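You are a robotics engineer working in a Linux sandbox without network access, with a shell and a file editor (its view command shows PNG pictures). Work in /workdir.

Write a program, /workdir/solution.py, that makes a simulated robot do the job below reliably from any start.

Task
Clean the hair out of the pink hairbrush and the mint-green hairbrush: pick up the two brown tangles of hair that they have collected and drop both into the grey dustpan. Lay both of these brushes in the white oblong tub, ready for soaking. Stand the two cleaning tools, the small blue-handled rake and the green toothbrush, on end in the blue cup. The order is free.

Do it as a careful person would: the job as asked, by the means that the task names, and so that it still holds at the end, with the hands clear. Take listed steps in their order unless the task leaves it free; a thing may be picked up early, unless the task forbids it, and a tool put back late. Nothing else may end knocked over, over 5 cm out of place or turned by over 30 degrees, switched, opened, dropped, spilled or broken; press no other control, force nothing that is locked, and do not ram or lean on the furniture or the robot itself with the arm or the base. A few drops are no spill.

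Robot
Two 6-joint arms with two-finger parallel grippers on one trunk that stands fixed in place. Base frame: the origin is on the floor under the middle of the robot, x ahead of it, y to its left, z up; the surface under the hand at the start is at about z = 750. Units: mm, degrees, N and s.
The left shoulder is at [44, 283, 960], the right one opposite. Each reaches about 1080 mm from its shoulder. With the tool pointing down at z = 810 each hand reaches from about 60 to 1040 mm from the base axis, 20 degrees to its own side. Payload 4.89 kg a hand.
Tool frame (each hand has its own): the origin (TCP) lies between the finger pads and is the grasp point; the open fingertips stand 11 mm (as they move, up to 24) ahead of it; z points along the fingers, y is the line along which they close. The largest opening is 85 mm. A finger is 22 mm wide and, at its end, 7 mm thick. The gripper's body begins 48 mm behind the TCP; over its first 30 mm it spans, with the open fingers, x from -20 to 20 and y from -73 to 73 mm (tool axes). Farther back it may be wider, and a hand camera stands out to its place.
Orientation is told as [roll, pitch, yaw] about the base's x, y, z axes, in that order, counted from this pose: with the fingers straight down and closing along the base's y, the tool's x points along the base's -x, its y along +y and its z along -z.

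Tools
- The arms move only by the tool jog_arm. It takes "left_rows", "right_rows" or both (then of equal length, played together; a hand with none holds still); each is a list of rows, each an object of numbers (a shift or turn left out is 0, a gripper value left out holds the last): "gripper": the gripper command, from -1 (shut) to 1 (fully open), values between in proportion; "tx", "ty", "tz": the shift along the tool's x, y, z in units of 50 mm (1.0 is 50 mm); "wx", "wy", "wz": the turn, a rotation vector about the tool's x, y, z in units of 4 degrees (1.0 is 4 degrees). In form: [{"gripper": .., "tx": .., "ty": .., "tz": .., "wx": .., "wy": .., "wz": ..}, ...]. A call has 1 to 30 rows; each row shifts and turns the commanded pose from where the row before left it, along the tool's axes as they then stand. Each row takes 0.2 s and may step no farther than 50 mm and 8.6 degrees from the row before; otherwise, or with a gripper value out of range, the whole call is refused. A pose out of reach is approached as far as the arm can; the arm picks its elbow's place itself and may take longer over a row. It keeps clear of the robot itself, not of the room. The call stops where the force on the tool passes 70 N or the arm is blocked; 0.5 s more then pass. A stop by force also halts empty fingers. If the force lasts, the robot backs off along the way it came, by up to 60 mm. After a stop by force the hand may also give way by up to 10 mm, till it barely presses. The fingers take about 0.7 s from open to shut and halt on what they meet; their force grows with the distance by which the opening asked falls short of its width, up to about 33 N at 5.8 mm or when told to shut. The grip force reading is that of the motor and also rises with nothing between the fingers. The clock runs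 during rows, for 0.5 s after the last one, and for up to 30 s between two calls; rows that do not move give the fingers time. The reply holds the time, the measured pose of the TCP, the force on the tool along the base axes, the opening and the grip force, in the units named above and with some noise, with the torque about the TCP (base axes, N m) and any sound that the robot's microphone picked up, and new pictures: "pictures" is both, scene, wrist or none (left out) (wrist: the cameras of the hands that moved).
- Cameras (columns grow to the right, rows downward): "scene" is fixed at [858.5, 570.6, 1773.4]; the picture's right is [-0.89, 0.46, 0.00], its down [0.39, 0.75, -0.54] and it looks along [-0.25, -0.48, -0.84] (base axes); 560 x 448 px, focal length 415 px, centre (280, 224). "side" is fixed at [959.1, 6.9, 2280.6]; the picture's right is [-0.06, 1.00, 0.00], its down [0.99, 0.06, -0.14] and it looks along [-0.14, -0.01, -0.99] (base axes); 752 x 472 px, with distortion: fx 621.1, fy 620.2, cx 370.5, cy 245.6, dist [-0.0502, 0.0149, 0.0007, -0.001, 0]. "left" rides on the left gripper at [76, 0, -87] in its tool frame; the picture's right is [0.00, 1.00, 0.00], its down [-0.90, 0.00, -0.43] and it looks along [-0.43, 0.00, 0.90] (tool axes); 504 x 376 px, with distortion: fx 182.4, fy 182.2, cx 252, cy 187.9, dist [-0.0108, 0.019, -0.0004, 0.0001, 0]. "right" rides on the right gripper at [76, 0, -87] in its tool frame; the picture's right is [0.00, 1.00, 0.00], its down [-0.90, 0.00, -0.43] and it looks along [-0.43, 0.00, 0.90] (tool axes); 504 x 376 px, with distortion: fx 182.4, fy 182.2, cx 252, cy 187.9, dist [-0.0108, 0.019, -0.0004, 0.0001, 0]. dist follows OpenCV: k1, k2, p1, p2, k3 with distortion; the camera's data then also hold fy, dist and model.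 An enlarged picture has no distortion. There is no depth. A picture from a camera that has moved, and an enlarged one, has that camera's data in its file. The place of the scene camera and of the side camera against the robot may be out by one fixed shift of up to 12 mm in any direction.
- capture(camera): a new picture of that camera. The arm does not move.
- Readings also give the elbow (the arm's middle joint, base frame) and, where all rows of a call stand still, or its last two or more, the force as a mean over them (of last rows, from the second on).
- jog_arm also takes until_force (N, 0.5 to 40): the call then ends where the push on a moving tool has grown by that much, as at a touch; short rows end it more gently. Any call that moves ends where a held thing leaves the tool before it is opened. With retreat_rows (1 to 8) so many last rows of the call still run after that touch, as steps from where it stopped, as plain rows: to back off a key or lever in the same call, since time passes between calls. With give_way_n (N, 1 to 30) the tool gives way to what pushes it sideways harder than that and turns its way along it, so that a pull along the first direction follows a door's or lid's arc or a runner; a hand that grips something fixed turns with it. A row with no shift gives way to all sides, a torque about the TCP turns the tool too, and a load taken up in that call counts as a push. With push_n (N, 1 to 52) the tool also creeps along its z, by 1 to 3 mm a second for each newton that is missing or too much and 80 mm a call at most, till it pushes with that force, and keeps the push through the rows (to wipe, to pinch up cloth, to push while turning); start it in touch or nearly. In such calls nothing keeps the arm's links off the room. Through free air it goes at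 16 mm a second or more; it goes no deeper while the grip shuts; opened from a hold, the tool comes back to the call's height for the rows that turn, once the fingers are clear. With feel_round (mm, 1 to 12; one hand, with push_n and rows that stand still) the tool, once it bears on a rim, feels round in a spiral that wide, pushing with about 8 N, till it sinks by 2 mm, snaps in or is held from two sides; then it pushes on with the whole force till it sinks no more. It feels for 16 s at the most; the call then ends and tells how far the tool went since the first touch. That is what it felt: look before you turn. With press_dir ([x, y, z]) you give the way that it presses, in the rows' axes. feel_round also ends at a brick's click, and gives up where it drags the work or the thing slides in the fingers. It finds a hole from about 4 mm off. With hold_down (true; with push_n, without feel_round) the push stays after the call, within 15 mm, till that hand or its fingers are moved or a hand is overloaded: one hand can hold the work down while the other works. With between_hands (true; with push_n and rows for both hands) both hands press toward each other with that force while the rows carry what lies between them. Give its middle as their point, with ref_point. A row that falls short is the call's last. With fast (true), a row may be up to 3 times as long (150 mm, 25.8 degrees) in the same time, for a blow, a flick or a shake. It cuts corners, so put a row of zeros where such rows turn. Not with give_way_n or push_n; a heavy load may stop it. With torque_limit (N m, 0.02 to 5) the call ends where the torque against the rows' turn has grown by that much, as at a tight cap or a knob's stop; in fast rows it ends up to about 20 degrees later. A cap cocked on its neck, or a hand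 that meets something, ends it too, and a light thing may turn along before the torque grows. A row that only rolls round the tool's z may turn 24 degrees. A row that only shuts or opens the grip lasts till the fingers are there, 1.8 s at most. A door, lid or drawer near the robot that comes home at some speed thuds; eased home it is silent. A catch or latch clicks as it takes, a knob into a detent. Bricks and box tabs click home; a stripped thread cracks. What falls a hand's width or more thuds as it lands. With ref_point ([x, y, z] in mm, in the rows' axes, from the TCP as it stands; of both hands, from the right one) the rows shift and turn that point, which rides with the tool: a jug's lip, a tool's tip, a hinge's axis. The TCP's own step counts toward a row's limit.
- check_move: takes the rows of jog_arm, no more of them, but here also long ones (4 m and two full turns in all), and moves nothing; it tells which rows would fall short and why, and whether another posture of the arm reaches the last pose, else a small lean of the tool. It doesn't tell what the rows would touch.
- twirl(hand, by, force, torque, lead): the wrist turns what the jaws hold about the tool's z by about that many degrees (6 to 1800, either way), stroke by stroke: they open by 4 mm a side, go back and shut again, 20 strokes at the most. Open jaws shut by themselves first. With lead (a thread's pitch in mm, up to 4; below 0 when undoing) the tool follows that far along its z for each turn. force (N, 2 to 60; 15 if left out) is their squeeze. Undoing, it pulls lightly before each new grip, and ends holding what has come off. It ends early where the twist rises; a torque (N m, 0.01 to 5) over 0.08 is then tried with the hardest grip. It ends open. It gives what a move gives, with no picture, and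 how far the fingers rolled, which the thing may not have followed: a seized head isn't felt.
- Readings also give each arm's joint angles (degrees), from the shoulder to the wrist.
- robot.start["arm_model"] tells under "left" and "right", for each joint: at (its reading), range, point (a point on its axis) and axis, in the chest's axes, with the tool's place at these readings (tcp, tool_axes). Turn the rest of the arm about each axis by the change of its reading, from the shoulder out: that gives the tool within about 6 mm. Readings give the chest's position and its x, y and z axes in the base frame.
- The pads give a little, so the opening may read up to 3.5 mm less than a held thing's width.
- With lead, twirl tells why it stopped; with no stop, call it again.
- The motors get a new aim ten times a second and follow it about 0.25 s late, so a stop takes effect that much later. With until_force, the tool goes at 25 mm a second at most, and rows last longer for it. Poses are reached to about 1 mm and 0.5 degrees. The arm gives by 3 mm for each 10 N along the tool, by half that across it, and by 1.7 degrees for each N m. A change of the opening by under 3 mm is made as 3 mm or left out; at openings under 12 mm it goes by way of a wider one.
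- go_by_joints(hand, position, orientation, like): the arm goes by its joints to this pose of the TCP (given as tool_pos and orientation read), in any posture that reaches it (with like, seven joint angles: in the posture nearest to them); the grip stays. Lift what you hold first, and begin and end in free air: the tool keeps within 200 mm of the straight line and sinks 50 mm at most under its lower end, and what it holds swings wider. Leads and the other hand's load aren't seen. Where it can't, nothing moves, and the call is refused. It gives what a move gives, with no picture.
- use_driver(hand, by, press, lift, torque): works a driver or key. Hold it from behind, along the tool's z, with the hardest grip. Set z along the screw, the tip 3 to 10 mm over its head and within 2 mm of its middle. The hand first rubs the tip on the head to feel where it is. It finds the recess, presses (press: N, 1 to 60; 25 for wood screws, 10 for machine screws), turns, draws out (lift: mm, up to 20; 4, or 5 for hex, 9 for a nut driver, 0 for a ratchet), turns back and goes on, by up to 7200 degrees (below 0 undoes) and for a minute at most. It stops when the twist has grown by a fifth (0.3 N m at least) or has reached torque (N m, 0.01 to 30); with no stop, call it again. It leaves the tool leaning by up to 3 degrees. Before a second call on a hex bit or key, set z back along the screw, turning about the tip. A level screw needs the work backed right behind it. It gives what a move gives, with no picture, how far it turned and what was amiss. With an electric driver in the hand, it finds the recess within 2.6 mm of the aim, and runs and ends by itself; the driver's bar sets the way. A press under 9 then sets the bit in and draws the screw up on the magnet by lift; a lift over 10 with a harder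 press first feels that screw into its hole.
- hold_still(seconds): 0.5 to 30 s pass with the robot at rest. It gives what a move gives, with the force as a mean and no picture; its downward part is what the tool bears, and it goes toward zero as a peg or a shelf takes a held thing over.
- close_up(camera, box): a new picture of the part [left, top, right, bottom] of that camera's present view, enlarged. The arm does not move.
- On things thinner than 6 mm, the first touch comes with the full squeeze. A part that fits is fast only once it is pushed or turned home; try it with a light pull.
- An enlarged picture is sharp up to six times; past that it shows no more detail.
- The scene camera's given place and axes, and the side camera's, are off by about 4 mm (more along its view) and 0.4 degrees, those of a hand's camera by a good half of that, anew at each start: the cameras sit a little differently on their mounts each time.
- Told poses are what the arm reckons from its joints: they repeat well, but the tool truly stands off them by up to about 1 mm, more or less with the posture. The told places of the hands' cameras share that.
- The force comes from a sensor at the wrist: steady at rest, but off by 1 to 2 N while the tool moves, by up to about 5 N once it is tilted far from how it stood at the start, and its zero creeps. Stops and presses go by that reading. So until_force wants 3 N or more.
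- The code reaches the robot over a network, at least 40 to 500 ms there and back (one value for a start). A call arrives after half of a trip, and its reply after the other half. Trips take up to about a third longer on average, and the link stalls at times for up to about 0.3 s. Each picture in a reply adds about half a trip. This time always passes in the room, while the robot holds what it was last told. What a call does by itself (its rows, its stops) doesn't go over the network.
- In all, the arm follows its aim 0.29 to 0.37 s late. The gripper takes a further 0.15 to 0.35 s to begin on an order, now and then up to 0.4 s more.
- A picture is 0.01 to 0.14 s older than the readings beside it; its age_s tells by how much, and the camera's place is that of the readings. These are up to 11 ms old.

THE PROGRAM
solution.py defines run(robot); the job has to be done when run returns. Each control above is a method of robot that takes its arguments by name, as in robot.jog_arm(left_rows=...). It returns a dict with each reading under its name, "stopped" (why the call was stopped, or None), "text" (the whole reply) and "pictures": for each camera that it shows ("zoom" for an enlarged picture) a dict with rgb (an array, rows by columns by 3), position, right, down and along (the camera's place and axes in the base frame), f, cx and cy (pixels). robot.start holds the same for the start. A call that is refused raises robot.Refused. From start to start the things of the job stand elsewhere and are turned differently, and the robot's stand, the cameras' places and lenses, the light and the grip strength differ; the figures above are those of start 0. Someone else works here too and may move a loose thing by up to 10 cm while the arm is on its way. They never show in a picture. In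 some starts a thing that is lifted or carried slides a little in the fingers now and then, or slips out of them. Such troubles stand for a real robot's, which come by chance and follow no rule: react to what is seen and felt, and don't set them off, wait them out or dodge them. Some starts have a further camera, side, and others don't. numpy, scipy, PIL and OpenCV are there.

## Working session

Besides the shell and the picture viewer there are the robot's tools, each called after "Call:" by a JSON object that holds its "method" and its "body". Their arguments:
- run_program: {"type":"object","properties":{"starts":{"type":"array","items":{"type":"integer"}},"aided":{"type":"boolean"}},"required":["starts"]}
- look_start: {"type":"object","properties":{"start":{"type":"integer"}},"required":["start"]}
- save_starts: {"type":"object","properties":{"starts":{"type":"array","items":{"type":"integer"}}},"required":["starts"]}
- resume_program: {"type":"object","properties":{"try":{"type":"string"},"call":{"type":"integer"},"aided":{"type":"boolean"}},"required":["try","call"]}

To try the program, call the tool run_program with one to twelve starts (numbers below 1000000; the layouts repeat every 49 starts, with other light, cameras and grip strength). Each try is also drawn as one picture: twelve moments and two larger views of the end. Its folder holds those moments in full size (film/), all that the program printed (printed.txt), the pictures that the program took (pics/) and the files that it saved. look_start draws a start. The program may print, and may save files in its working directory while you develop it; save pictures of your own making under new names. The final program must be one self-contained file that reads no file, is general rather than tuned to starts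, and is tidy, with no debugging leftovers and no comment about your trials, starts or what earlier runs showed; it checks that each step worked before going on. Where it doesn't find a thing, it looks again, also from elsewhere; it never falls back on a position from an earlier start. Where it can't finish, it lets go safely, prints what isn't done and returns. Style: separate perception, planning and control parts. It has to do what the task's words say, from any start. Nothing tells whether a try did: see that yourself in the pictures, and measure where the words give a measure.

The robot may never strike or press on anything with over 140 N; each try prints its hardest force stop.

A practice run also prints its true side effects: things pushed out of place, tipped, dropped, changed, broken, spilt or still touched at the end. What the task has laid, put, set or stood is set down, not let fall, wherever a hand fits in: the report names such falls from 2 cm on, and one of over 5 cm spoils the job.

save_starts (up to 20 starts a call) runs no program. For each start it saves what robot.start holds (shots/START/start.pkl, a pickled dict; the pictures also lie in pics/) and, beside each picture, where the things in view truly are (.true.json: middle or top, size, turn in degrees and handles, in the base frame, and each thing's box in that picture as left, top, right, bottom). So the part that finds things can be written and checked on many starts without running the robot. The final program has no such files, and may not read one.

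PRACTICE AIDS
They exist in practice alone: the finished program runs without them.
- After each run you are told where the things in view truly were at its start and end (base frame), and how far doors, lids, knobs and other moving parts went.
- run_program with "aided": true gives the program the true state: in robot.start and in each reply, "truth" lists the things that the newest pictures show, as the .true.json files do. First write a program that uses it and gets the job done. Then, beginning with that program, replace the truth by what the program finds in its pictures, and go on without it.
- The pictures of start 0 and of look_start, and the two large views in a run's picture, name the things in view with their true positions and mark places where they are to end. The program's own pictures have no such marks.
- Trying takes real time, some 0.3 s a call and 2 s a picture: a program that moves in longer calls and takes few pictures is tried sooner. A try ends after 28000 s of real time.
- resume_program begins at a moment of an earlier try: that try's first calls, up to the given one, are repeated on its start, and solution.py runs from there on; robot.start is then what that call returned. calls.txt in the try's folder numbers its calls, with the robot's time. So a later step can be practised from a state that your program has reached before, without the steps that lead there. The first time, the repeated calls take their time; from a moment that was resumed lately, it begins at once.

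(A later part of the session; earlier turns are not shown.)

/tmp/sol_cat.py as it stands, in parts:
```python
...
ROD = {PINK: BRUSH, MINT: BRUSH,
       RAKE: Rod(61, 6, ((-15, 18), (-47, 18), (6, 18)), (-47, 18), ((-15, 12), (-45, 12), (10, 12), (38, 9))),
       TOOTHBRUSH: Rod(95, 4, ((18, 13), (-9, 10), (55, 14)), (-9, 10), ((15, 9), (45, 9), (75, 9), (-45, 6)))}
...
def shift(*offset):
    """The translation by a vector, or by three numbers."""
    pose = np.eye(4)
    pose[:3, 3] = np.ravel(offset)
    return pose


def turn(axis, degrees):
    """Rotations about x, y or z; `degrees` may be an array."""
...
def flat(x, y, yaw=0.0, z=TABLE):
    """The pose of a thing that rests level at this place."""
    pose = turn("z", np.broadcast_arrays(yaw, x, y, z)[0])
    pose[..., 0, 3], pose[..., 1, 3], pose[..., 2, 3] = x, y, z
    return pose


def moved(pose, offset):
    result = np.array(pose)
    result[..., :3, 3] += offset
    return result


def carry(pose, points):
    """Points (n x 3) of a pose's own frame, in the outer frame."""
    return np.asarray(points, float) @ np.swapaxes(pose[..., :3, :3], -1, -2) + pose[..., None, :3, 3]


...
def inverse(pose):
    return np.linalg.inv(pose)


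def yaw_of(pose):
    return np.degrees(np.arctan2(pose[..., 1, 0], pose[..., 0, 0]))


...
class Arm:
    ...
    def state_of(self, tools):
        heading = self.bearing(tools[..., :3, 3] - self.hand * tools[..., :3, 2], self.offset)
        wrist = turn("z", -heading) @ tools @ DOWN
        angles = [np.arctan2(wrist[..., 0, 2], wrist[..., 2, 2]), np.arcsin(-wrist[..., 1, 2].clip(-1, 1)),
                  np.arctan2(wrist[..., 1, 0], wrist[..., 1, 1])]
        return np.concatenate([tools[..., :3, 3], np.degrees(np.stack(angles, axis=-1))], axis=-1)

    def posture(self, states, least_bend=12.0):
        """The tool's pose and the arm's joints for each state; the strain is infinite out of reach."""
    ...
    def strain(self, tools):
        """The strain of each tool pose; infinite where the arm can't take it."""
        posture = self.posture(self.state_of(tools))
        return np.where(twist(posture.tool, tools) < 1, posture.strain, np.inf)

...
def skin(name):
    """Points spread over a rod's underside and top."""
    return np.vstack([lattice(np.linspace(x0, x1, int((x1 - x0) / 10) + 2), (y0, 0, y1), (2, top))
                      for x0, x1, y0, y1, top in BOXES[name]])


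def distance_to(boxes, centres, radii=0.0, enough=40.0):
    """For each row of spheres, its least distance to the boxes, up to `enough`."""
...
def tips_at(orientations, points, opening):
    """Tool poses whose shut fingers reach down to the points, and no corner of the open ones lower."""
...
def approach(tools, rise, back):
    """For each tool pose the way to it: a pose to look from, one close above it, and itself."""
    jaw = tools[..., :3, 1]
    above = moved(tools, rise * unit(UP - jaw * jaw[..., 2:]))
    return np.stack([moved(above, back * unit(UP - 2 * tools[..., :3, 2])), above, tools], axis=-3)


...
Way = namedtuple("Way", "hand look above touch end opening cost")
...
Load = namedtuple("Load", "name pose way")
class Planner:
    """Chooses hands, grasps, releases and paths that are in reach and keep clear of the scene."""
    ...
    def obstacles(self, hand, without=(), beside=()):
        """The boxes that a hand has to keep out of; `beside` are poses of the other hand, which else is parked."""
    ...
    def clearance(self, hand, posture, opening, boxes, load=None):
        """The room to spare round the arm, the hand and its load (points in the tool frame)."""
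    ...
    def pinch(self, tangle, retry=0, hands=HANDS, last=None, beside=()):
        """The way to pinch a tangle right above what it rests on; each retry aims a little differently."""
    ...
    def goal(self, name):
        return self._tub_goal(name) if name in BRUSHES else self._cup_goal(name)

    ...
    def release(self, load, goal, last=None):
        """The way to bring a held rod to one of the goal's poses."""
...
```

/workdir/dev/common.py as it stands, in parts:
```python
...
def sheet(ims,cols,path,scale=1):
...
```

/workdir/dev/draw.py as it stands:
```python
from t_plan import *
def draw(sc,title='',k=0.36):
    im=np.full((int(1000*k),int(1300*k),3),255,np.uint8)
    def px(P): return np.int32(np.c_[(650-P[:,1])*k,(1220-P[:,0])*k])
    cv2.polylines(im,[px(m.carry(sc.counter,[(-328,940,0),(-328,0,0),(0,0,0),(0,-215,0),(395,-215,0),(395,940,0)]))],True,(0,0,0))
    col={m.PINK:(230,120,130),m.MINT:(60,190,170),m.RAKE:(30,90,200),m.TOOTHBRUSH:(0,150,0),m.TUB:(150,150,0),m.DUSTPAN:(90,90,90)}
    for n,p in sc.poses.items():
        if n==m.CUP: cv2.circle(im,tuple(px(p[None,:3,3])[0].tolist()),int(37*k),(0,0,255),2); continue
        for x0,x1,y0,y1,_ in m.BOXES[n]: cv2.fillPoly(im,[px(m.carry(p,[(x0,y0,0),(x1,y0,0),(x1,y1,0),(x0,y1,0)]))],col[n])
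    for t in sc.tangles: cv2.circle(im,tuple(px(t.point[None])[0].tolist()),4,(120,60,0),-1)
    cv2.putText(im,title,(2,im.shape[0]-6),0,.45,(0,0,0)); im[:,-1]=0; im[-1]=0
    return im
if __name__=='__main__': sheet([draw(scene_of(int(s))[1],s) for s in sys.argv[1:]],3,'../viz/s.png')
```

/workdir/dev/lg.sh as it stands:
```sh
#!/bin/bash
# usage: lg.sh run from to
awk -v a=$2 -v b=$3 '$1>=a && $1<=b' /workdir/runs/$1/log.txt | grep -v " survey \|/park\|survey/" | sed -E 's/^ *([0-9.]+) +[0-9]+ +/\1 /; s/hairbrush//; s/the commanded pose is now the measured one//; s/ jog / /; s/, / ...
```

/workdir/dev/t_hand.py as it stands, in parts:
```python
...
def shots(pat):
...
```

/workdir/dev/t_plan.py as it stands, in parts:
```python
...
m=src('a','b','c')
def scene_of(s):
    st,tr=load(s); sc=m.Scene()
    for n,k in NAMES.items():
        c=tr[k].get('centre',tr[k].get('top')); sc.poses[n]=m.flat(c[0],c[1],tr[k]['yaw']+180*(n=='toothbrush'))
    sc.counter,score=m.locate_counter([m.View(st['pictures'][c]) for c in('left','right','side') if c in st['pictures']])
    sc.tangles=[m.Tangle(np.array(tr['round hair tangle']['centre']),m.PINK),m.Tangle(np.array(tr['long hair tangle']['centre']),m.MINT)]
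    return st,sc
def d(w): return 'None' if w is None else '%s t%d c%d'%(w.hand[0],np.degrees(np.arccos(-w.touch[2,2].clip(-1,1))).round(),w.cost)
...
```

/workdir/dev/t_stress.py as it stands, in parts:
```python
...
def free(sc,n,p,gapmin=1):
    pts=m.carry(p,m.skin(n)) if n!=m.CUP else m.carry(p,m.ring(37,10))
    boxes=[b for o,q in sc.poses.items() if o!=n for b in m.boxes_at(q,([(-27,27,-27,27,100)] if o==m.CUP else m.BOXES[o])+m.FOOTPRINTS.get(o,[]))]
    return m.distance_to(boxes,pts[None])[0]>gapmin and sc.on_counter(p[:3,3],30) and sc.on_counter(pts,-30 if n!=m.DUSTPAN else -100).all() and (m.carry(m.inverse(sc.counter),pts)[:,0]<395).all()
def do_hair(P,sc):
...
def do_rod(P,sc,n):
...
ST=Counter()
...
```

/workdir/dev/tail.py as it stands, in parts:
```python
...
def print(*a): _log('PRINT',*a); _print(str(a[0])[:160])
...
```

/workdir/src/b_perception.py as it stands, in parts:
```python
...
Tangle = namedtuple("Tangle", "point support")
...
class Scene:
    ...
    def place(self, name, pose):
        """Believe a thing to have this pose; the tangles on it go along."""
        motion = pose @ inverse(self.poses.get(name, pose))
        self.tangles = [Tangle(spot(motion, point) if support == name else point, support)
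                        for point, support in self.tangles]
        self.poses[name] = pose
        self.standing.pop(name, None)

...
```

```bash
cd /workdir; dev/lg.sh 022_start76 0 63 170; echo; dev/lg.sh 022_start101 93 140 170; echo; dev/lg.sh 022_start82 75 163 170
```

```text
0.0 camera {'left': [-0.4 0.1 1.3] 'right': [-1.0 -1.5 2.5]}
9.7 locate tub [909. 388. 750.] 70 score 1.03 err 0.4 -1.9 0.3
9.7 locate dustpan [474. -42. 750.] 88 score 0.94 err -2.9 1.9 -0.3
9.7 locate cup [ 762. -119.  750.] -3 score 0.94 err -1.1 -1.0 -0.0
9.7 locate mint  [883. 111. 750.] 46 score 0.83 err -1.9 1.5 1.6
9.7 locate pink  [ 930. -181.  750.] 76 score 0.95 err -1.5 0.1 -0.4
9.7 locate rake [510. 202. 750.] -29 score 0.79 err 0.2 0.8 0.6
9.7 locate toothbrush [595. 327. 750.] 4 score 0.85 err -0.4 0.1 -0.4
9.7 tangles [([909 129 794] 'mint ') ([945 -96 780] 'pink hairbrush')] true [[950 -90 781] [911 128 794]]
27.9 #10 r 8 draw_nearer/press_on [912.1 -230.3 892.1] [0 -5 16] w 85.2 F [0.4 -0.4 0.2] 
30.4 #11 capture right draw_nearer/press_on shot 4
30.4 locate pink  [ 932. -180.  750.] 75 score 0.93 err -0.0 -1.8 -0.7
30.4 #12 r 5 draw_nearer/press_on/hover [921.6 -228.8 807.2] [0 -5 16] w 0.0 F [-0.5 0.6 0.4] 
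33.3 #13 capture right draw_nearer/press_on shot 5
33.3 #14 r 5 draw_nearer/press_on/feel [920.7 -228.6 788.2] [0 -5 15] w 0.0 F [0.1 -0.2 1.5] stopped in row 5 (right hand): the force on the tool changed by as much as wa
36.4 #15 r 3 draw_nearer/press_on [920.7 -228.6 788.1] [0 -5 15] w 0.0 F [-1.1 -0.5 5.6] 
37.9 #16 r 9 draw_nearer/press_on [871.7 -179.9 788.1] [0 -5 15] w 0.0 F [1.1 -1.5 5.4] 
40.6 #17 r 7 draw_nearer/withdraw [865.6 -179.4 889.2] [0 -5 16] w 0.0 F [-0.7 0.4 -0.4] 
42.9 #18 r 1 draw_nearer [865.5 -179.3 889.0] [0 -5 16] w 85.2 F [-0.6 0.4 -0.3] 
45.0 #19 capture right draw_nearer shot 6
45.0 TRUTH round hair tangle ([909.0 -9.0 755.0] None None)
45.0 TRUTH pink  ([882.0 -132.0 764.0] 76.0 0)
45.0 locate pink  [ 882. -132.  750.] 76 score 0.97 err -0.0 -0.3 -0.4
45.0 #20 r 4 press_on [862.3 -238.5 890.2] [20 0 -1] w 85.2 F [-0.1 1.0 0.2] 
49.0 #21 capture right press_on shot 7
49.0 locate pink  [ 883. -132.  750.] 75 score 0.94 err 0.0 -0.7 -0.7
49.0 #22 r 5 press_on/hover [861.7 -217.5 806.4] [20 0 -1] w 0.0 F [0.0 0.0 -0.1] 
52.3 #23 capture right press_on shot 8
52.3 #24 r 5 press_on/feel [863.0 -211.3 787.6] [20 0 -1] w 0.0 F [0.0 0.2 0.4] 
55.0 #25 r 3 press_on [862.8 -211.4 787.0] [20 0 -1] w 0.0 F [0.4 -0.4 5.6] 
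56.5 #26 l 20 pinch [880.2 -38.1 894.9] [-12 0 75] w 85.2 F [-1.3 -0.6 0.2] 
62.3 #27 capture left pinch shot 9
62.3 PRINT hair tangle: it is no longer where it was
62.3 #28 r 8 let_go_safely/stop_holding [861.7 -237.6 886.5] [20 0 -1] w 0.0 F [0.0 0.2 0.1] 

93.8 #44 capture left drop_in_dustpan shot 14
93.8 TRUTH long hair tangle ([633.0 -94.0 759.0] None None)
93.8 tangles [([634 -95 760] 'dustpan')] true [[1070 -189 781] [633 -94 759]]
98.5 #46 r 19 draw_nearer/press_on [1034.9 -169.7 899.4] [0 -35 18] w 85.1 F [0.1 -0.8 0.5] 
103.2 #47 capture right draw_nearer/press_on shot 15
103.2 locate pink  [1077.  -96.  750.] -95 score 0.82 err -1.1 0.1 0.5
103.2 #48 r 5 draw_nearer/press_on/hover [1068.0 -156.5 824.5] [0 -35 18] w 0.0 F [0.3 -1.2 0.9] 
106.5 #49 capture right draw_nearer/press_on shot 16
106.5 #50 r 5 draw_nearer/press_on/feel [1066.9 -157.2 803.9] [0 -36 18] w 0.0 F [0.1 -1.0 2.9] 
108.8 #51 r 3 draw_nearer/press_on [1066.7 -157.2 803.7] [0 -36 18] w 0.0 F [0.6 -1.3 7.2] 
110.1 #52 r 17 draw_nearer/press_on [938.2 -157.8 803.9] [0 -36 18] w 0.0 F [2.2 -1.0 5.8] 
114.1 #53 r 7 draw_nearer/withdraw [904.8 -166.7 898.4] [0 -35 18] w 0.0 F [0.9 -1.2 0.4] 
116.2 #54 r 1 draw_nearer [904.7 -166.8 898.5] [0 -35 18] w 84.8 F [0.9 -1.1 0.5] 
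118.1 #55 capture right draw_nearer shot 17
118.1 TRUTH round hair tangle ([1069.0 -223.0 755.0] None None)
118.1 TRUTH pink  ([957.0 -99.0 764.0] -99.0 0)
118.1 locate pink  [957. -98. 750.] -99 score 0.86 err -1.1 0.3 0.3
123.2 #57 l 20 press_on [935.5 0.8 887.2] [0 -35 -30] w 85.1 F [-1.5 1.2 -1.1] 
128.1 #58 capture left press_on shot 18
128.1 locate pink  [ 959. -102.  750.] -99 score 0.88 err 2.2 2.1 -0.3
128.1 #59 l 5 press_on/hover [967.7 -20.5 809.0] [0 -35 -30] w 0.0 F [-1.5 1.3 -0.4] 
130.3 #60 capture left press_on shot 19
130.3 #61 l 5 press_on/feel [967.6 -20.2 789.0] [0 -35 -30] w 0.0 F [-2.3 1.6 2.3] 
132.8 #62 l 3 press_on [967.6 -20.2 789.0] [0 -35 -30] w 0.0 F [-3.0 1.8 5.8] 
134.1 #63 r 17 pinch [930.6 -193.3 894.9] [6 0 -100] w 84.8 F [0.2 0.3 0.8] 
139.1 #64 capture right pinch shot 20
139.1 PRINT hair tangle: it is no longer where it was
139.1 #65 l 8 let_go_safely/stop_holding [938.3 -2.9 883.2] [0 -35 -30] w 0.0 F [-1.4 0.8 -1.6] 

78.2 #35 capture right draw_nearer/press_on shot 12
78.2 locate pink  [1009.   -7.  750.] 68 score 0.92 err -0.6 -2.1 -0.7
78.2 #36 r 5 draw_nearer/press_on/hover [987.5 -54.5 809.5] [0 -30 24] w 0.0 F [-0.3 0.4 -2.4] 
80.9 #37 capture right draw_nearer/press_on shot 13
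80.9 #38 r 5 draw_nearer/press_on/feel [988.4 -55.2 790.0] [0 -30 23] w 0.0 F [-0.5 0.8 0.7] 
83.5 #39 r 3 draw_nearer/press_on [988.4 -55.2 790.0] [0 -30 23] w 0.0 F [-2.1 0.0 5.2] 
84.9 #40 r 17 draw_nearer/press_on [924.4 -166.8 789.7] [0 -31 23] w 0.0 F [1.1 2.6 5.1] 
89.0 #41 r 7 draw_nearer/withdraw [895.8 -179.9 884.7] [0 -30 23] w 0.0 F [-0.2 0.7 -2.3] 
91.2 #42 r 1 draw_nearer [895.9 -179.8 884.7] [0 -30 23] w 85.1 F [-0.2 0.5 -2.4] 
93.0 #43 capture right draw_nearer shot 14
93.0 TRUTH round hair tangle ([976.0 -31.0 781.0] None None)
93.0 TRUTH pink  ([944.0 -118.0 764.0] 69.0 0)
93.0 locate pink  [ 944. -119.  750.] 69 score 0.89 err -1.3 -0.7 -0.4
93.0 #44 r 5 draw_nearer/press_on [921.7 -170.1 892.8] [0 -10 54] w 85.1 F [-0.4 0.2 -1.3] 
96.1 #45 capture right draw_nearer/press_on shot 15
96.1 locate pink  [ 944. -120.  750.] 68 score 0.94 err -1.7 -0.4 -0.7
96.1 #46 r 5 draw_nearer/press_on/hover [927.4 -164.3 807.9] [0 -10 54] w 0.0 F [-0.3 0.4 -0.9] 
99.5 #47 capture right draw_nearer/press_on shot 16
99.5 #48 r 5 draw_nearer/press_on/feel [927.7 -164.1 789.3] [0 -10 54] w 0.0 F [-0.2 0.5 -0.4] stopped in row 5 (right hand): the force on the tool changed by as much as 
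102.4 #49 r 3 draw_nearer/press_on [927.7 -164.2 789.2] [0 -10 54] w 0.0 F [-2.4 0.0 7.4] 
103.8 #50 r 17 draw_nearer/press_on [862.8 -275.6 789.4] [0 -10 54] w 0.0 F [0.8 2.2 4.6] 
108.1 #51 r 7 draw_nearer/withdraw [855.5 -285.0 888.8] [0 -10 54] w 0.0 F [0.3 0.6 -1.3] 
110.3 #52 r 1 draw_nearer [855.6 -285.1 888.9] [0 -10 54] w 84.7 F [0.2 0.5 -1.5] 
112.2 #53 capture right draw_nearer shot 17
112.2 TRUTH round hair tangle ([911.0 -143.0 781.0] None None)
112.2 TRUTH pink  ([879.0 -230.0 764.0] 69.0 0)
112.2 locate pink  [ 879. -232.  750.] 68 score 0.94 err -1.7 -0.4 -0.8
112.2 #54 r 8 press_on [845.5 -333.4 889.8] [20 0 -7] w 84.7 F [0.6 -0.1 -2.0] 
115.8 #55 capture right press_on shot 18
115.8 locate pink  [ 881. -231.  750.] 67 score 0.95 err -0.1 -2.5 -1.8
115.8 #56 r 3 draw_nearer/press_on [861.9 -277.3 893.2] [0 0 -7] w 84.7 F [-0.5 -0.3 -0.2] 
118.7 #57 capture right draw_nearer/press_on shot 19
118.7 locate pink  [ 881. -232.  750.] 67 score 0.97 err -1.4 -2.5 -1.7
118.7 #58 r 5 draw_nearer/press_on/hover [862.1 -278.3 806.2] [0 0 -7] w 0.0 F [-0.4 0.3 -0.1] 
121.5 #59 capture right draw_nearer/press_on shot 20
121.5 #60 r 5 draw_nearer/press_on/feel [861.6 -277.9 788.1] [0 0 -7] w 0.0 F [-0.4 -0.2 1.2] stopped in row 5 (right hand): the force on the tool changed by as much as w
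124.4 #61 r 3 draw_nearer/press_on [861.6 -277.9 788.0] [0 0 -7] w 0.0 F [-2.1 -0.2 6.2] 
125.7 #62 r 6 draw_nearer/press_on [850.5 -321.1 788.2] [0 0 -7] w 0.0 F [0.0 1.9 4.4] 
127.7 #63 r 7 draw_nearer/withdraw [849.4 -322.5 888.3] [0 0 -8] w 0.0 F [0.0 0.4 -0.6] 
129.9 #64 r 1 draw_nearer [849.4 -322.4 888.3] [0 0 -8] w 85.1 F [-0.1 0.3 -0.6] 
131.9 #65 capture right draw_nearer shot 21
131.9 TRUTH round hair tangle ([900.0 -187.0 781.0] None None)
131.9 TRUTH pink  ([868.0 -273.0 764.0] 69.0 0)
131.9 locate pink  [ 869. -275.  750.] 68 score 0.97 err -1.3 -1.7 -1.1
131.9 #66 r 1 draw_nearer/press_on [850.0 -321.6 892.7] [0 0 -10] w 85.1 F [-0.6 0.4 -0.6] 
134.5 #67 capture right draw_nearer/press_on shot 22
134.5 locate pink  [ 870. -275.  750.] 68 score 0.95 err -1.5 -2.2 -1.4
134.5 #68 r 5 draw_nearer/press_on/hover [850.7 -320.8 806.8] [0 0 -10] w 0.0 F [-0.1 0.1 0.2] 
137.2 #69 capture right draw_nearer/press_on shot 23
137.2 #70 r 5 draw_nearer/press_on/feel [851.1 -321.1 788.1] [0 0 -10] w 0.0 F [-0.3 0.6 1.9] 
139.8 #71 r 3 draw_nearer/press_on [851.1 -321.1 788.0] [0 0 -10] w 0.0 F [-1.6 0.3 6.1] 
141.2 #72 r 6 draw_nearer/press_on [806.8 -321.0 788.1] [0 0 -10] w 0.0 F [1.8 1.3 5.3] 
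143.2 #73 r 7 draw_nearer/withdraw [803.8 -321.7 889.9] [0 0 -10] w 0.0 F [-0.3 0.5 -0.5] 
145.4 #74 r 1 draw_nearer [803.8 -321.6 889.7] [0 0 -10] w 85.1 F [-0.4 0.4 -0.4] 
147.4 #75 capture right draw_nearer shot 24
147.4 TRUTH round hair tangle ([871.0 -154.0 755.0] None None)
147.4 TRUTH pink  ([824.0 -274.0 764.0] 69.0 0)
147.4 locate pink  [ 825. -275.  750.] 68 score 0.94 err -0.6 -0.9 -0.8
147.4 #76 r 2 press_on [792.1 -368.2 890.5] [15 0 -9] w 85.1 F [0.2 -0.1 -1.0] 
149.9 #77 capture right press_on shot 25
149.9 locate pink  [ 825. -274.  750.] 68 score 0.93 err 0.4 -1.3 -1.0
149.9 #78 r 5 press_on/hover [795.6 -353.2 808.3] [15 0 -9] w 0.0 F [0.4 -0.5 -0.6] 
153.3 #79 capture right press_on shot 26
153.3 #80 r 5 press_on/feel [795.2 -348.2 787.8] [15 0 -9] w 0.0 F [0.8 -1.3 1.8] 
156.0 #81 r 3 press_on [795.4 -348.3 787.7] [15 0 -9] w 0.0 F [-0.4 -0.4 5.4] 
157.4 #82 l 21 pinch [842.0 -159.6 892.3] [0 -20 -37] w 85.1 F [-0.8 -0.3 0.1] 
162.5 #83 capture left pinch shot 27
162.5 PRINT hair tangle: it is no longer where it was
162.5 #84 r 8 let_go_safely/stop_holding [792.0 -367.9 887.1] [15 0 -9] w 0.0 F [0.6 -0.2 -1.4] 
```

```bash
cd /workdir; dev/lg.sh 022_start108 325 365 170; echo; dev/lg.sh 022_start111 255 360 170
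```

```text
325.4 #134 l 15 put_down/withdraw [603.9 245.1 958.4] [20 -9 64] w 32.9 F [-1.5 -0.6 -0.4] 
329.2 #135 l 1 put_down [604.0 244.9 958.4] [20 -9 65] w 85.2 F [-1.9 -1.2 -0.2] 
330.9 #136 capture left put_down shot 47
330.9 TRUTH pink  ([649.0 244.0 768.0] 68.0 0)
330.9 locate pink  [653. 247. 750.] 66 score 0.97 err 4.3 -2.3 -1.8
330.9 #137 l 10 pick_up [488.8 349.8 877.6] [0 28 0] w 85.2 F [-2.0 -1.1 -0.4] 
334.9 #138 capture left pick_up shot 48
334.9 locate rake [410. 349. 750.] -180 score 0.94 err -0.4 -0.7 0.5
334.9 #139 close_up left pick_up shot 49
334.9 locate rake [410. 348. 750.] -179 score 1.12 err 0.4 0.1 0.9
334.9 #140 l 5 pick_up/hover [462.0 349.2 800.9] [0 28 1] w 40.4 F [-1.5 -0.5 -0.1] 
338.3 #141 capture left pick_up shot 50
338.3 #142 l 6 pick_up/feel [462.3 348.3 776.0] [0 28 1] w 40.4 F [-1.8 -0.8 -0.1] 
341.4 #143 l 1 pick_up [462.4 348.1 776.5] [0 28 1] w 18.0 F [-1.9 -1.9 1.1] 
343.1 #144 l 7 pick_up/withdraw [487.3 349.3 876.3] [0 28 1] w 18.0 F [-2.0 -0.5 -0.9] 
345.3 #145 l 16 put_down [811.1 -284.7 1014.0] [0 -41 -40] w 18.0 F [-0.1 -0.5 0.5] 
350.5 #146 capture left put_down shot 51
350.5 TRUTH brush-cleaning rake ([816.0 -289.0 955.0] 139.0 77)
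350.5 SLID rake [-1.7  0.8 -7.3] pitch 9.6 tilt true 77 fit 78
350.5 locate cup [ 813. -352.  750.] 10 score 1.00 err 1.7 -0.3 -0.0
350.5 PRINT rake: no way to put it down
350.5 #147 l 17 let_go_safely [488.9 348.7 875.4] [0 28 1] w 18.0 F [-1.8 -0.8 -0.4] 
357.0 #148 l 5 let_go_safely/hover [462.6 348.5 801.7] [0 28 1] w 18.0 F [-0.6 -0.5 2.1] 
358.9 #149 l 6 let_go_safely/feel [462.6 349.0 777.6] [0 28 1] w 18.0 F [-1.4 -0.7 1.6] stopped in row 6 (left hand): the force on the tool changed by as much as was aske
361.2 #150 l 1 let_go_safely [462.6 349.0 777.6] [0 28 1] w 40.0 F [-1.6 -1.0 -0.1] 
362.6 #151 l 7 let_go_safely/withdraw [487.0 348.6 876.9] [0 28 1] w 40.0 F [-2.1 -0.8 -0.7] 

256.5 #116 r 7 put_down/leave_in_cup/withdraw [873.1 -240.2 949.2] [-1 -48 0] w 84.6 F [-3.9 -0.6 0.1] 
258.7 #117 r 4 put_down/leave_in_cup/look_into_cup [940.4 -241.9 1071.2] [0 -20 11] w 84.6 F [-1.5 0.2 -0.3] 
260.3 #118 capture right put_down/leave_in_cup/look_into_cup shot 39
260.3 TRUTH brush-cleaning rake ([959.0 -241.0 812.0] 178.0 72)
260.3 #119 close_up right put_down/leave_in_cup/look_into_cup shot 40
260.3 #120 r 3 put_down/leave_in_cup/look_into_cup [878.4 -172.7 1054.0] [0 -20 11] w 84.6 F [-2.2 -0.2 0.1] 
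262.5 #121 capture right put_down/leave_in_cup/look_into_cup shot 41
262.5 #122 close_up right put_down/leave_in_cup/look_into_cup shot 42
262.5 #123 r 4 put_down/leave_in_cup/look_into_cup [910.7 -329.9 1055.1] [0 -20 12] w 84.6 F [-2.7 -0.2 0.5] 
264.9 #124 capture right put_down/leave_in_cup/look_into_cup shot 43
264.9 #125 close_up right put_down/leave_in_cup/look_into_cup shot 44
264.9 locate cup [ 945. -240.  750.] -4 score 0.94 err -0.6 0.4 0.0
264.9 standing {'rake': 176}
269.4 #127 l 14 pick_up [706.6 180.4 877.3] [0 28 22] w 85.0 F [-0.5 -0.6 -0.1] 
273.9 #128 capture left pick_up shot 45
273.9 locate toothbrush [666. 165. 750.] -158 score 0.94 err 0.7 0.1 0.1
273.9 #129 l 5 pick_up/hover [679.9 171.0 801.7] [0 28 22] w 31.6 F [-0.6 -0.7 -0.1] 
276.3 #130 capture left pick_up shot 46
276.3 #131 l 6 pick_up/feel [679.8 171.0 776.3] [0 28 23] w 31.6 F [-0.3 -0.9 1.7] 
279.2 #132 l 1 pick_up [680.4 170.3 777.1] [0 28 22] w 10.9 F [0.6 -2.7 4.3] 
280.8 #133 l 7 pick_up/withdraw [703.2 179.5 874.9] [0 28 22] w 10.9 F [-0.8 -0.5 -0.8] 
283.9 #134 l 12 put_down [860.0 -245.5 1029.3] [0 -46 -40] w 10.9 F [0.5 1.7 0.7] 
287.3 #135 capture left put_down shot 47
287.3 TRUTH old toothbrush ([871.0 -253.0 1008.0] -40.0 75)
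287.3 locate cup [ 946. -241.  750.] 3 score 0.92 err 0.3 -1.4 0.0
287.3 PRINT toothbrush: no way to put it down
287.3 #136 l 12 let_go_safely [702.3 180.4 877.9] [0 28 22] w 10.9 F [-0.6 -0.8 -0.1] 
291.3 #137 l 5 let_go_safely/hover [680.2 170.4 800.7] [0 28 22] w 10.9 F [-0.4 -0.9 0.3] 
293.1 #138 l 6 let_go_safely/feel [680.1 170.1 777.0] [0 28 22] w 10.9 F [-0.8 -0.5 0.8] stopped in row 6 (left hand): the force on the tool changed by as much as was ask
295.6 #139 l 1 let_go_safely [680.1 170.1 777.0] [0 28 22] w 32.4 F [-0.5 -0.4 0.2] 
296.9 #140 l 7 let_go_safely/withdraw [703.2 180.1 876.8] [0 28 22] w 32.4 F [-0.7 -0.8 -0.7] 
301.8 TRUTH old toothbrush ([665.0 165.0 758.0] 22.0 0)
311.3 locate tub [930. 346. 750.] 65 score 0.98 err 0.7 -3.1 -0.2
311.3 locate dustpan [ 574. -126.  750.] -74 score 1.03 err -3.7 0.1 0.7
311.3 locate cup [ 946. -239.  750.] 3 score 0.86 err -0.3 1.3 -0.0
311.3 locate mint  [967. 333. 750.] -116 score 0.69 err -2.6 4.6 0.2
311.3 locate pink  [907. 357. 750.] -115 score 0.90 err -0.9 5.4 0.3
311.3 locate rake [1041. -258.  750.] -8 score 0.43 err -82.9 14.6 174.4
311.3 locate toothbrush [666. 165. 750.] -159 score 0.70 err -1.2 0.9 -0.5
311.3 tangles [([633 -153 760] 'dustpan') ([546 -185 760] 'dustpan')] true [[547 -187 759] [631 -156 759]]
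336.2 locate toothbrush [665. 164. 750.] -158 score 0.95 err 0.1 0.7 -0.1
336.2 propped toothbrush [665. 165. 751.] -158 pitch 0 score 0.95 err -0.2 0.6 -0.1
336.2 #159 l 7 pick_up [702.3 178.9 876.7] [0 28 22] w 85.0 F [-0.5 -1.0 0.0] 
350.3 #160 capture left pick_up shot 58
350.3 locate toothbrush [665. 165. 750.] -158 score 0.94 err 0.4 -0.1 -0.1
350.3 #161 l 5 pick_up/hover [678.5 170.7 800.9] [0 28 22] w 31.6 F [-0.5 -0.7 -0.1] 
352.7 #162 capture left pick_up shot 59
352.7 #163 l 6 pick_up/feel [678.0 170.8 776.3] [0 28 22] w 31.6 F [-0.7 -1.2 0.4] 
355.3 #164 l 1 pick_up [678.5 170.8 777.2] [0 28 22] w 10.9 F [-0.3 -0.3 2.4] 
356.8 #165 l 7 pick_up/withdraw [687.9 174.2 834.3] [0 28 22] w 0.0 F [-0.8 -0.3 -0.4] stopped in row 5 (left hand): the held thing left the tool; 
358.2 PRINT toothbrush: it is not in the fingers
358.2 #166 l 4 let_go_safely/withdraw [702.2 180.1 877.2] [0 28 22] w 0.0 F [-0.2 -0.5 -0.6] 
```

```bash
cd /workdir; dev/lg.sh 022_start111 360 470 150 | grep -v "capture\|close_up"; cat dev/t_stress.py; cat dev/t_plan.py | head -50
```

```text
371.0 locate tub [930. 346. 750.] 65 score 1.00 err -0.1 -3.0 -0.2
371.0 locate dustpan [ 574. -126.  750.] -75 score 0.98 err -3.8 0.4 0.5
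371.0 locate cup [ 946. -240.  750.] 4 score 0.82 err 0.2 -0.4 0.0
371.0 locate mint  [966. 334. 750.] -117 score 0.83 err -2.2 3.3 -0.6
371.0 locate pink  [908. 358. 750.] -115 score 0.90 err -2.2 5.0 0.0
371.0 locate rake [1034. -238.  750.] -3 score 0.26 err -75.2 -5.2 179.5
371.0 locate toothbrush [668. 167. 750.] -157 score 0.73 err -1.4 0.4 -0.5
371.0 tangles [([634 -153 760] 'dustpan') ([547 -185 760] 'dustpan')] true [[547 -187 759] [631 -156 759]]
391.1 locate toothbrush [667. 166. 750.] -157 score 0.94 err 0.7 0.5 -0.5
391.1 propped toothbrush [667. 166. 750.] -158 pitch -1 score 0.95 err 0.7 0.8 -0.7
391.1 #185 l 6 pick_up [649.2 159.4 878.1] [0 0 22] w 85.0 F [0.4 0.0 0.2] 
401.1 locate toothbrush [668. 167. 750.] -158 score 0.93 err -0.7 0.1 -0.6
401.1 #187 l 5 pick_up/hover [650.9 160.5 799.3] [0 0 22] w 34.7 F [1.1 0.1 0.2] 
403.7 #189 l 6 pick_up/feel [651.1 160.4 773.4] [0 0 22] w 34.7 F [0.7 0.1 0.4] 
406.4 #190 l 1 pick_up [651.1 160.3 774.5] [0 0 22] w 14.4 F [0.6 0.0 2.5] 
408.0 #191 l 7 pick_up/withdraw [651.5 160.6 878.1] [0 0 22] w 14.4 F [0.5 0.1 -0.6] 
410.4 #192 l 7 put_down [604.7 168.5 871.1] [0 0 -30] w 14.4 F [0.6 0.2 0.0] 
412.6 TRUTH old toothbrush ([619.0 161.0 855.0] -30.0 1)
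412.6 #194 l 3 put_down/hover [604.6 169.1 816.0] [0 0 -30] w 14.4 F [0.4 0.1 -0.2] 
414.6 TRUTH old toothbrush ([619.0 162.0 800.0] -30.0 1)
414.6 #196 l 9 put_down/feel [605.0 168.9 776.4] [0 0 -30] w 14.4 F [0.6 0.2 0.1] 
417.9 #197 l 1 put_down [605.0 168.9 776.4] [0 0 -30] w 38.6 F [0.3 0.3 0.3] 
419.3 #198 l 7 put_down/withdraw [604.1 169.0 872.4] [0 0 -30] w 38.6 F [0.8 0.0 -0.8] 
421.5 #199 l 1 put_down [604.1 169.0 872.3] [0 0 -30] w 85.0 F [0.5 0.1 -0.8] 
423.3 TRUTH old toothbrush ([619.0 161.0 758.0] -29.0 11)
423.3 locate toothbrush [620. 160. 750.] 151 score 0.95 err -1.5 0.4 -0.2
427.4 #202 r 19 pick_up [654.9 139.7 875.4] [0 28 -29] w 84.6 F [1.3 0.2 -1.0] 
432.2 locate toothbrush [620. 163. 750.] 151 score 0.98 err -0.2 -1.9 -0.4
432.2 #204 r 5 pick_up/hover [633.0 155.5 801.0] [0 28 -30] w 32.4 F [1.8 0.3 -0.5] 
435.0 #206 r 6 pick_up/feel [633.2 156.0 776.5] [0 28 -29] w 32.4 F [1.9 0.2 -0.5] 
437.6 #207 r 1 pick_up [633.3 155.5 776.5] [0 28 -29] w 10.9 F [2.3 0.5 0.6] 
439.2 #208 r 7 pick_up/withdraw [655.1 143.2 876.4] [0 28 -29] w 10.9 F [0.9 0.6 -1.2] 
441.6 #209 r 12 put_down [904.6 -288.9 1034.1] [0 -36 0] w 10.5 F [-2.7 -0.6 -0.3] 
444.9 TRUTH old toothbrush ([915.0 -290.0 1012.0] -3.0 65)
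444.9 locate cup [ 947. -239.  750.] 4 score 0.85 err 0.7 0.9 -0.0
444.9 #211 r 4 put_down/hover [936.0 -236.9 1005.4] [0 -48 0] w 10.5 F [-3.8 -1.2 0.5] 
447.1 TRUTH old toothbrush ([951.0 -238.0 986.0] -6.0 77)
447.1 #213 r 26 put_down/feel [935.5 -237.2 880.8] [0 -48 0] w 10.5 F [-3.2 -0.8 0.7] 
453.8 TRUTH old toothbrush ([951.0 -238.0 861.0] -5.0 76)
453.8 #215 r 1 put_down/leave_in_cup [935.5 -237.1 881.0] [0 -48 0] w 84.6 F [-3.6 -0.6 1.2] 
456.8 #216 r 7 put_down/leave_in_cup/withdraw [860.7 -237.8 947.4] [0 -48 0] w 84.6 F [-2.9 -1.6 0.4] 
459.0 #217 r 4 put_down/leave_in_cup/look_into_cup [940.3 -240.0 1071.4] [0 -20 12] w 84.6 F [-1.4 -0.8 0.0] 
460.7 TRUTH old toothbrush ([954.0 -237.0 845.0] -4.0 70)
460.7 #220 r 3 put_down/leave_in_cup/look_into_cup [879.1 -171.3 1055.0] [0 -20 12] w 84.6 F [-1.9 -0.5 0.8] 
462.8 #223 r 4 put_down/leave_in_cup/look_into_cup [910.4 -327.3 1053.4] [0 -20 11] w 84.6 F [-1.7 0.1 0.0] 
465.9 locate cup [ 945. -240.  750.] 6 score 0.89 err -0.5 0.5 0.0
465.9 standing {'rake': 166 'toothbrush': -164}
from draw import *
import copy
def free(sc,n,p,gapmin=1):
    pts=m.carry(p,m.skin(n)) if n!=m.CUP else m.carry(p,m.ring(37,10))
    boxes=[b for o,q in sc.poses.items() if o!=n for b in m.boxes_at(q,([(-27,27,-27,27,100)] if o==m.CUP else m.BOXES[o])+m.FOOTPRINTS.get(o,[]))]
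    return m.distance_to(boxes,pts[None])[0]>gapmin and sc.on_counter(p[:3,3],30) and sc.on_counter(pts,-30 if n!=m.DUSTPAN else -100).all() and (m.carry(m.inverse(sc.counter),pts)[:,0]<395).all()
def do_hair(P,sc):
    for _ in range(10):
        L=sc.loose_tangles()
        if not L: return
        for t in L:
            b=t.support; h=P.hold(b) if b in m.BRUSHES else None
            if b in m.BRUSHES and not h and (np.linalg.norm(t.point[:2])>820 or not P.pinch(t)):
                w=P.drag(b)
                if w: sc.place(b,m.moved(sc.poses[b],w.end[:3,3]-w.touch[:3,3])); break
            w=P.pinch(t,0,*([[m.other_hand(h.hand)],None,[h.look,h.touch]] if h else []))
            if w:
                if b in m.BRUSHES and not h: ST['unheld']+=1
                d=P.drop(w.hand); sc.tangles=[x for x in sc.tangles if x is not t]+[m.Tangle(np.r_[d.touch[:2,3],760],m.DUSTPAN)]; break
        else: return 'hair'
    return 'hairloop'
def do_rod(P,sc,n):
    for _ in range(7):
        g=P.goal(n); w=P.grasp(n,g)
        if not w:
            g=P.relay(n,g)
            if not g:
                w=P.drag(n)
                if not w: return n
                sc.place(n,m.moved(sc.poses[n],w.end[:3,3]-w.touch[:3,3])); ST['drag']+=1; continue
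            w=P.grasp(n,g); ST['relay']+=1
        if P.path(w.hand,m.PARKED[w.hand],w.look,85,None,m.PARKED[m.other_hand(w.hand)]) is None: return n+' path0'
        p=sc.poses.pop(n); held=m.inverse(w.touch)@p; rel=P.release(m.Load(n,held,w),g)
        if P.path(w.hand,w.look,rel.look,20,m.carry(held,m.skin(n)),m.PARKED[m.other_hand(w.hand)]) is None: sc.poses[n]=p; return n+' path'
        q=rel.touch@held
        if g.vessel==m.CUP:
            if np.degrees(np.arccos(-q[2,0]))<7: ST['upright '+n]+=1
            for o in sc.standing.values():
                if m.unit(o[:2,0])@m.unit(q[:2,0])<0.3: ST['crossed']+=1
            sc.standing[n]=m.flat(*sc.poses['cup'][:2,3],m.yaw_of(q)+180)@m.shift(-17,0,7)@m.turn('y',116)@m.shift(-m.ROD[n].half_length,0,-6)
            if not P.viewpoints(m.spot(sc.poses['cup'],0,0,100),210): return 'cupview'
            return
        sc.poses[n]=m.flat(*q[:2,3],m.yaw_of(q))
        if g.vessel: return
    return n+' loop'
from collections import Counter
ST=Counter()
if __name__=='__main__':
  mode=sys.argv[1]; bad=[]
  for seed in range(int(sys.argv[2]),int(sys.argv[3])):
    rng=np.random.default_rng(seed); s=seed%35; st,sc=scene_of(s); P=m.Planner(st,sc); r=None
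    if mode=='move':
        for n in rng.choice(list(sc.poses),2 if seed>=35 else 0,replace=False):
            n=str(n)
            for _ in range(50):
                p=m.moved(sc.poses[n],m.turn('z',rng.uniform(0,360))[:3,0]*rng.uniform(40,100))@m.turn('z',rng.uniform(-20,20))
                if free(sc,n,p,8): sc.place(n,p); break
        todo=['hair']+list(m.RODS)
        for _ in range(3):
            res={n:(do_hair(P,sc) if n=='hair' else 'wait' if sc.hair_on(n) else do_rod(P,sc,n)) for n in todo}; todo=[n for n in todo if res[n]]
        r=' '.join(res[n] for n in todo)
    else:
        n=m.RODS[seed%4]; a=sc.poses[n][:2,3]; b=sc.poses[m.TUB if n in m.BRUSHES else m.CUP][:2,3]; do_hair(P,sc); sc.tangles=[]
        for o in m.RODS[:seed%4]: do_rod(P,sc,o)
        for _ in range(300):
            p=m.flat(*(a+(b-a)*rng.uniform(0,1)**0.6+rng.normal(0,40,2)),rng.uniform(0,360))
            if free(sc,n,p): sc.place(n,p); break
        r=do_rod(P,sc,n)
    if r: print(seed,s,r,flush=True); bad.append((seed,r,sc))
  print(ST); pickle.dump([(a,b,dict(counter=c.counter,poses=c.poses,standing=c.standing,tangles=[tuple(t) for t in c.tangles])) for a,b,c in bad],open('/tmp/bad_%s.pkl'%mode,'wb'))
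  if bad: sheet([draw(sc,'%d %s'%(seed,r),0.3) for seed,r,sc in bad[:16]],4,'../viz/bad_%s.png'%mode)
from common import *
import time,sys
m=src('a','b','c')
def scene_of(s):
    st,tr=load(s); sc=m.Scene()
    for n,k in NAMES.items():
        c=tr[k].get('centre',tr[k].get('top')); sc.poses[n]=m.flat(c[0],c[1],tr[k]['yaw']+180*(n=='toothbrush'))
    sc.counter,score=m.locate_counter([m.View(st['pictures'][c]) for c in('left','right','side') if c in st['pictures']])
    sc.tangles=[m.Tangle(np.array(tr['round hair tangle']['centre']),m.PINK),m.Tangle(np.array(tr['long hair tangle']['centre']),m.MINT)]
    return st,sc
def d(w): return 'None' if w is None else '%s t%d c%d'%(w.hand[0],np.degrees(np.arccos(-w.touch[2,2].clip(-1,1))).round(),w.cost)
def hair(P,sc,o):
    for t in sc.tangles:
        h=P.hold(t.support); w=P.pinch(t,0,*([[m.other_hand(h.hand)],None,[h.touch]] if h else []))
        x=t.support[:4]+' %4d %4d '%tuple(t.point[:2])+d(w)+(' hold '+d(h) if w else ' DRAG '+d(P.drag(t.support)))
        if h:
            if P.path(w.hand,m.PARKED[w.hand],w.look,85,None,h.touch) is None: x+=' NOPATH1'
            if P.path(h.hand,h.look,m.PARKED[h.hand],85,None,w.look) is None: x+=' NOPATH2'
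        o.append(x)
def rods(P,sc,o):
    sc.tangles=[]
    for n in m.RODS:
        g=P.goal(n); w=P.grasp(n,g); x=n[:4]+' '
        if not w:
            r=P.relay(n,g)
            if r:
                w=P.grasp(n,r); x+='relay '+d(w)+' '; held=m.inverse(w.touch)@sc.poses.pop(n); rel=P.release(m.Load(n,held,w),r)
                if P.path(w.hand,w.look,rel.look,20,m.carry(held,m.skin(n)),m.PARKED[m.other_hand(w.hand)]) is None: x+=' NOPATH'
                sc.poses[n]=m.moved(r.poses[0],-2*m.UP); w=P.grasp(n,g)
            else: x+='DRAG '+d(P.drag(n))+' '
        if w:
            held=m.inverse(w.touch)@sc.poses[n]; rel=P.release(m.Load(n,held,w),g); x+=d(w)+'>'+d(rel)[2:]
            del sc.poses[n]
            if P.path(w.hand,w.look,rel.look,20,m.carry(held,m.skin(n)),m.PARKED[m.other_hand(w.hand)]) is None: x+=' NOPATH'
            if n in m.BRUSHES: q=rel.touch@held; sc.poses[n]=m.flat(*q[:2,3],m.yaw_of(q))
            else: q=rel.touch@held; sc.standing[n]=sc.poses["cup"]@m.turn("z",m.yaw_of(q)-m.yaw_of(sc.poses["cup"]))@m.turn("z",180)@m.shift(-17,0,7)@m.turn("y",116)@m.shift(-61,0,-6); x+=" y%d z%d"%(m.yaw_of(q),q[2,3])
        else: del sc.poses[n]
        o.append(x)
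if __name__=='__main__':
  for s in map(int,sys.argv[2:]) if sys.argv[2:] else range(35):
    st,sc=scene_of(s); P=m.Planner(st,sc); o=[]; t0=time.time()
    if 'h' in sys.argv[1]: hair(P,sc,o)
    if 'r' in sys.argv[1]: rods(P,sc,o)
    print(s,' | '.join(o),'%.0fs'%(time.time()-t0),flush=True)
```

```bash
cd /workdir/dev; sed -i "s#'/tmp/bad_%s.pkl'%mode#'/tmp/bad_%s%s.pkl'%(mode,sys.argv[2])#; s#'../viz/bad_%s.png'%mode#'../viz/bad_%s%s.png'%(mode,sys.argv[2])#" t_stress.py; export OMP_NUM_THREADS=1 OPENBLAS_NUM_THREADS=1; (time python3 t_stress.py move 35 105 > /tmp/st1.txt 2>&1) 2>>/tmp/st1.txt & (time python3 t_stress.py move 105 175 > /tmp/st2.txt 2>&1) 2>>/tmp/st2.txt; wait; cat /tmp/st1.txt /tmp/st2.txt
```

```text
Still running in the background as job /tmp/bash_jobs.1000/d0670028af10 (pid 9067).
```

```bash
cat /tmp/st1.txt /tmp/st2.txt
```

```text
131 26 pink hairbrush loop
```

```bash
cd /workdir/dev; cat /tmp/st1.txt /tmp/st2.txt; cat > t_reach.py <<'E'
from t_plan import *
st,sc=scene_of(0); P=m.Planner(st,sc)
sc.counter=m.flat(900,-500); sc.tangles=[]
for name in m.TOOLS:
  for pitch in (-45,-35,-28,-20,-12,-5):
    rod=m.ROD[name]; x,w=rod.standing_grip
    g=m.tips_at(m.turn('y',pitch)@m.turn('z',180)@m.DOWN,np.array([x,0,-.7]),w+22)
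    load=m.Load(name,m.inverse(g),m.Way('right',None,None,None,None,w+22,0))
    out=[]
    for X in list(range(300,600,20))+list(range(1000,1200,10)):
        sc.poses={m.CUP:m.flat(X,-283)}
        r=P.release(load,P.goal(name))
        if r: out.append(X)
    print(name,pitch,out[:1],out[-1:])
sc.poses={m.DUSTPAN:m.flat(500,0)}
print('level pinch',[ (X,d(P.pinch(m.Tangle(np.array([X,-283,756.]),None)))) for X in range(1000,1200,20)])
E
python3 t_reach.py
```

```text
62 27 pink hairbrush loop
Counter({'relay': 71, 'drag': 25})

real	27m19.311s
user	26m23.360s
sys	0m5.640s
131 26 pink hairbrush loop
rake -45 [300] [1090]
rake -35 [300] [1130]
rake -28 [300] [1140]
rake -20 [300] [1150]
rake -12 [300] [1140]
rake -5 [300] [1130]
toothbrush -45 [300] [1100]
toothbrush -35 [300] [1130]
toothbrush -28 [300] [1150]
toothbrush -20 [300] [1150]
toothbrush -12 [300] [1140]
toothbrush -5 [300] [1130]
level pinch [(1000, 'r t20 c14'), (1020, 'r t20 c16'), (1040, 'r t30 c21'), (1060, 'r t30 c25'), (1080, 'r t30 c31'), (1100, 'None'), (1120, 'None'), (1140, 'None'), (1160, 'None'), (1180, 'None')]
```

```bash
cd /workdir/dev; sleep 120; cat /tmp/st2.txt; cat > t_111.py <<'E'
from t_plan import *
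import pickle
S=pickle.load(open('../runs/022_start111/shots.pkl','rb')); p=S[47]
st,sc=scene_of(13); P=m.Planner(st,sc); sc.poses=dict(p['poses']); sc.counter=p['counter']; sc.tangles=[]
def stand(yaw): return m.flat(*sc.poses['cup'][:2,3],yaw+180)@m.shift(-17,0,7)@m.turn('y',116)@m.shift(-61,0,-6)
sc.standing={m.RAKE:stand(176)}; print(m.yaw_of(sc.standing[m.RAKE]))
load=m.Load(m.TOOTHBRUSH,p['load'][2],m.Way('left',None,None,None,None,32,0))
for dx,dy in((0,0),(1,-1)):
    sc.poses['cup']=m.moved(p['poses']['cup'],(dx,dy,0))
    g=P.goal(m.TOOTHBRUSH); r=P.release(load,g); print(d(r))
    tools=g.poses@m.inverse(load.pose); ways=m.approach(tools,g.rise,g.back); A=P.arms['left']
    s=A.strain(ways); ok=np.isfinite(s[:,1:]).all(1)
    boxes=P.obstacles('left',(m.TOOTHBRUSH,m.TANGLE,m.CUP_BERTH))
    for i in np.nonzero(ok)[0]:
        sts=np.linspace(*A.state_of(ways[i,1:]),4); po=A.posture(sts)
        print(round(m.yaw_of(g.poses[i])),s[i].round(),P.clearance('left',po,36,boxes).round(1),m.distance_to(boxes,m.carry(po.tool,m.carry(load.pose,m.skin(m.TOOTHBRUSH)))).round(1))
E
python3 t_111.py
```

```text
131 26 pink hairbrush loop
176.0
l t58 c47
140 [ 1. 12. 10.] [40.  40.  40.   7.4] [40.   6.1  5.3  5.2]
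140 [ 2. 12. 10.] [40.  40.  40.  12.4] [40.   9.5  5.3  5.2]
l t58 c47
140 [ 2. 13. 11.] [40.  40.  40.   7.4] [40.   6.1  5.3  5.2]
```

```bash
cd /workdir/dev; sleep 100; cat /tmp/st2.txt; ls ../viz/bad*; cat > t_dbg.py <<'E'
import t_stress as T
from t_stress import *
seed=int(sys.argv[1]); rng=np.random.default_rng(seed); s=seed%35; st,sc=scene_of(s); P=m.Planner(st,sc)
for n in rng.choice(list(sc.poses),2,replace=False):
    n=str(n)
    for _ in range(50):
        p=m.moved(sc.poses[n],m.turn('z',rng.uniform(0,360))[:3,0]*rng.uniform(40,100))@m.turn('z',rng.uniform(-20,20))
        if free(sc,n,p,8): print('moved',n,sc.poses[n][:2,3],p[:2,3].round()); sc.place(n,p); break
ims=[draw(sc,'start',0.4)]
print(do_hair(P,sc)); print(do_rod(P,sc,m.MINT)); ims.append(draw(sc,'mint',0.4))
print(do_rod(P,sc,m.PINK),ST); ims.append(draw(sc,'pink',0.4))
pickle.dump(dict(counter=sc.counter,poses=sc.poses),open('/tmp/dbg%d.pkl'%seed,'wb'))
sheet(ims,3,'../viz/dbg%d.png'%seed)
E
export OMP_NUM_THREADS=1; timeout 450 python3 t_dbg.py 62 & timeout 450 python3 t_dbg.py 131; wait
```

```text
131 26 pink hairbrush loop
../viz/bad_fall.png
../viz/bad_move35.png
moved tub [880. 350.] [973. 342.]
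moved rake [680. 236.] [734. 274.]
None
None
pink hairbrush loop Counter({'drag': 7})
```

```bash
cd /workdir/dev; cat /tmp/st2.txt; ls ../viz/dbg*; ps aux | grep t_ | head
```

```text
131 26 pink hairbrush loop
../viz/dbg131.png
root        28  0.0  0.0      0     0 ?        I<   Dec23   0:00 [kworker/R-inet_frag_wq]
root        31  0.0  0.0      0     0 ?        I<   Dec23   0:00 [kworker/R-cgroup_pidlist_destroy]
root        46  0.0  0.0      0     0 ?        I<   Dec23   0:00 [kworker/R-blkcg_punt_bio]
root      9133  0.0  0.0      0     0 ?        I    07:22   0:00 [kworker/0:2-cgroup_pidlist_destroy]
root      9565  0.0  0.0      0     0 ?        I    07:40   0:00 [kworker/1:0-cgroup_pidlist_destroy]
root      9716  0.0  0.0      0     0 ?        I    07:55   0:00 [kworker/0:1-cgroup_pidlist_destroy]
agent     9791  0.0  0.0   4320  2704 ?        S    07:55   0:00 grep t_
```

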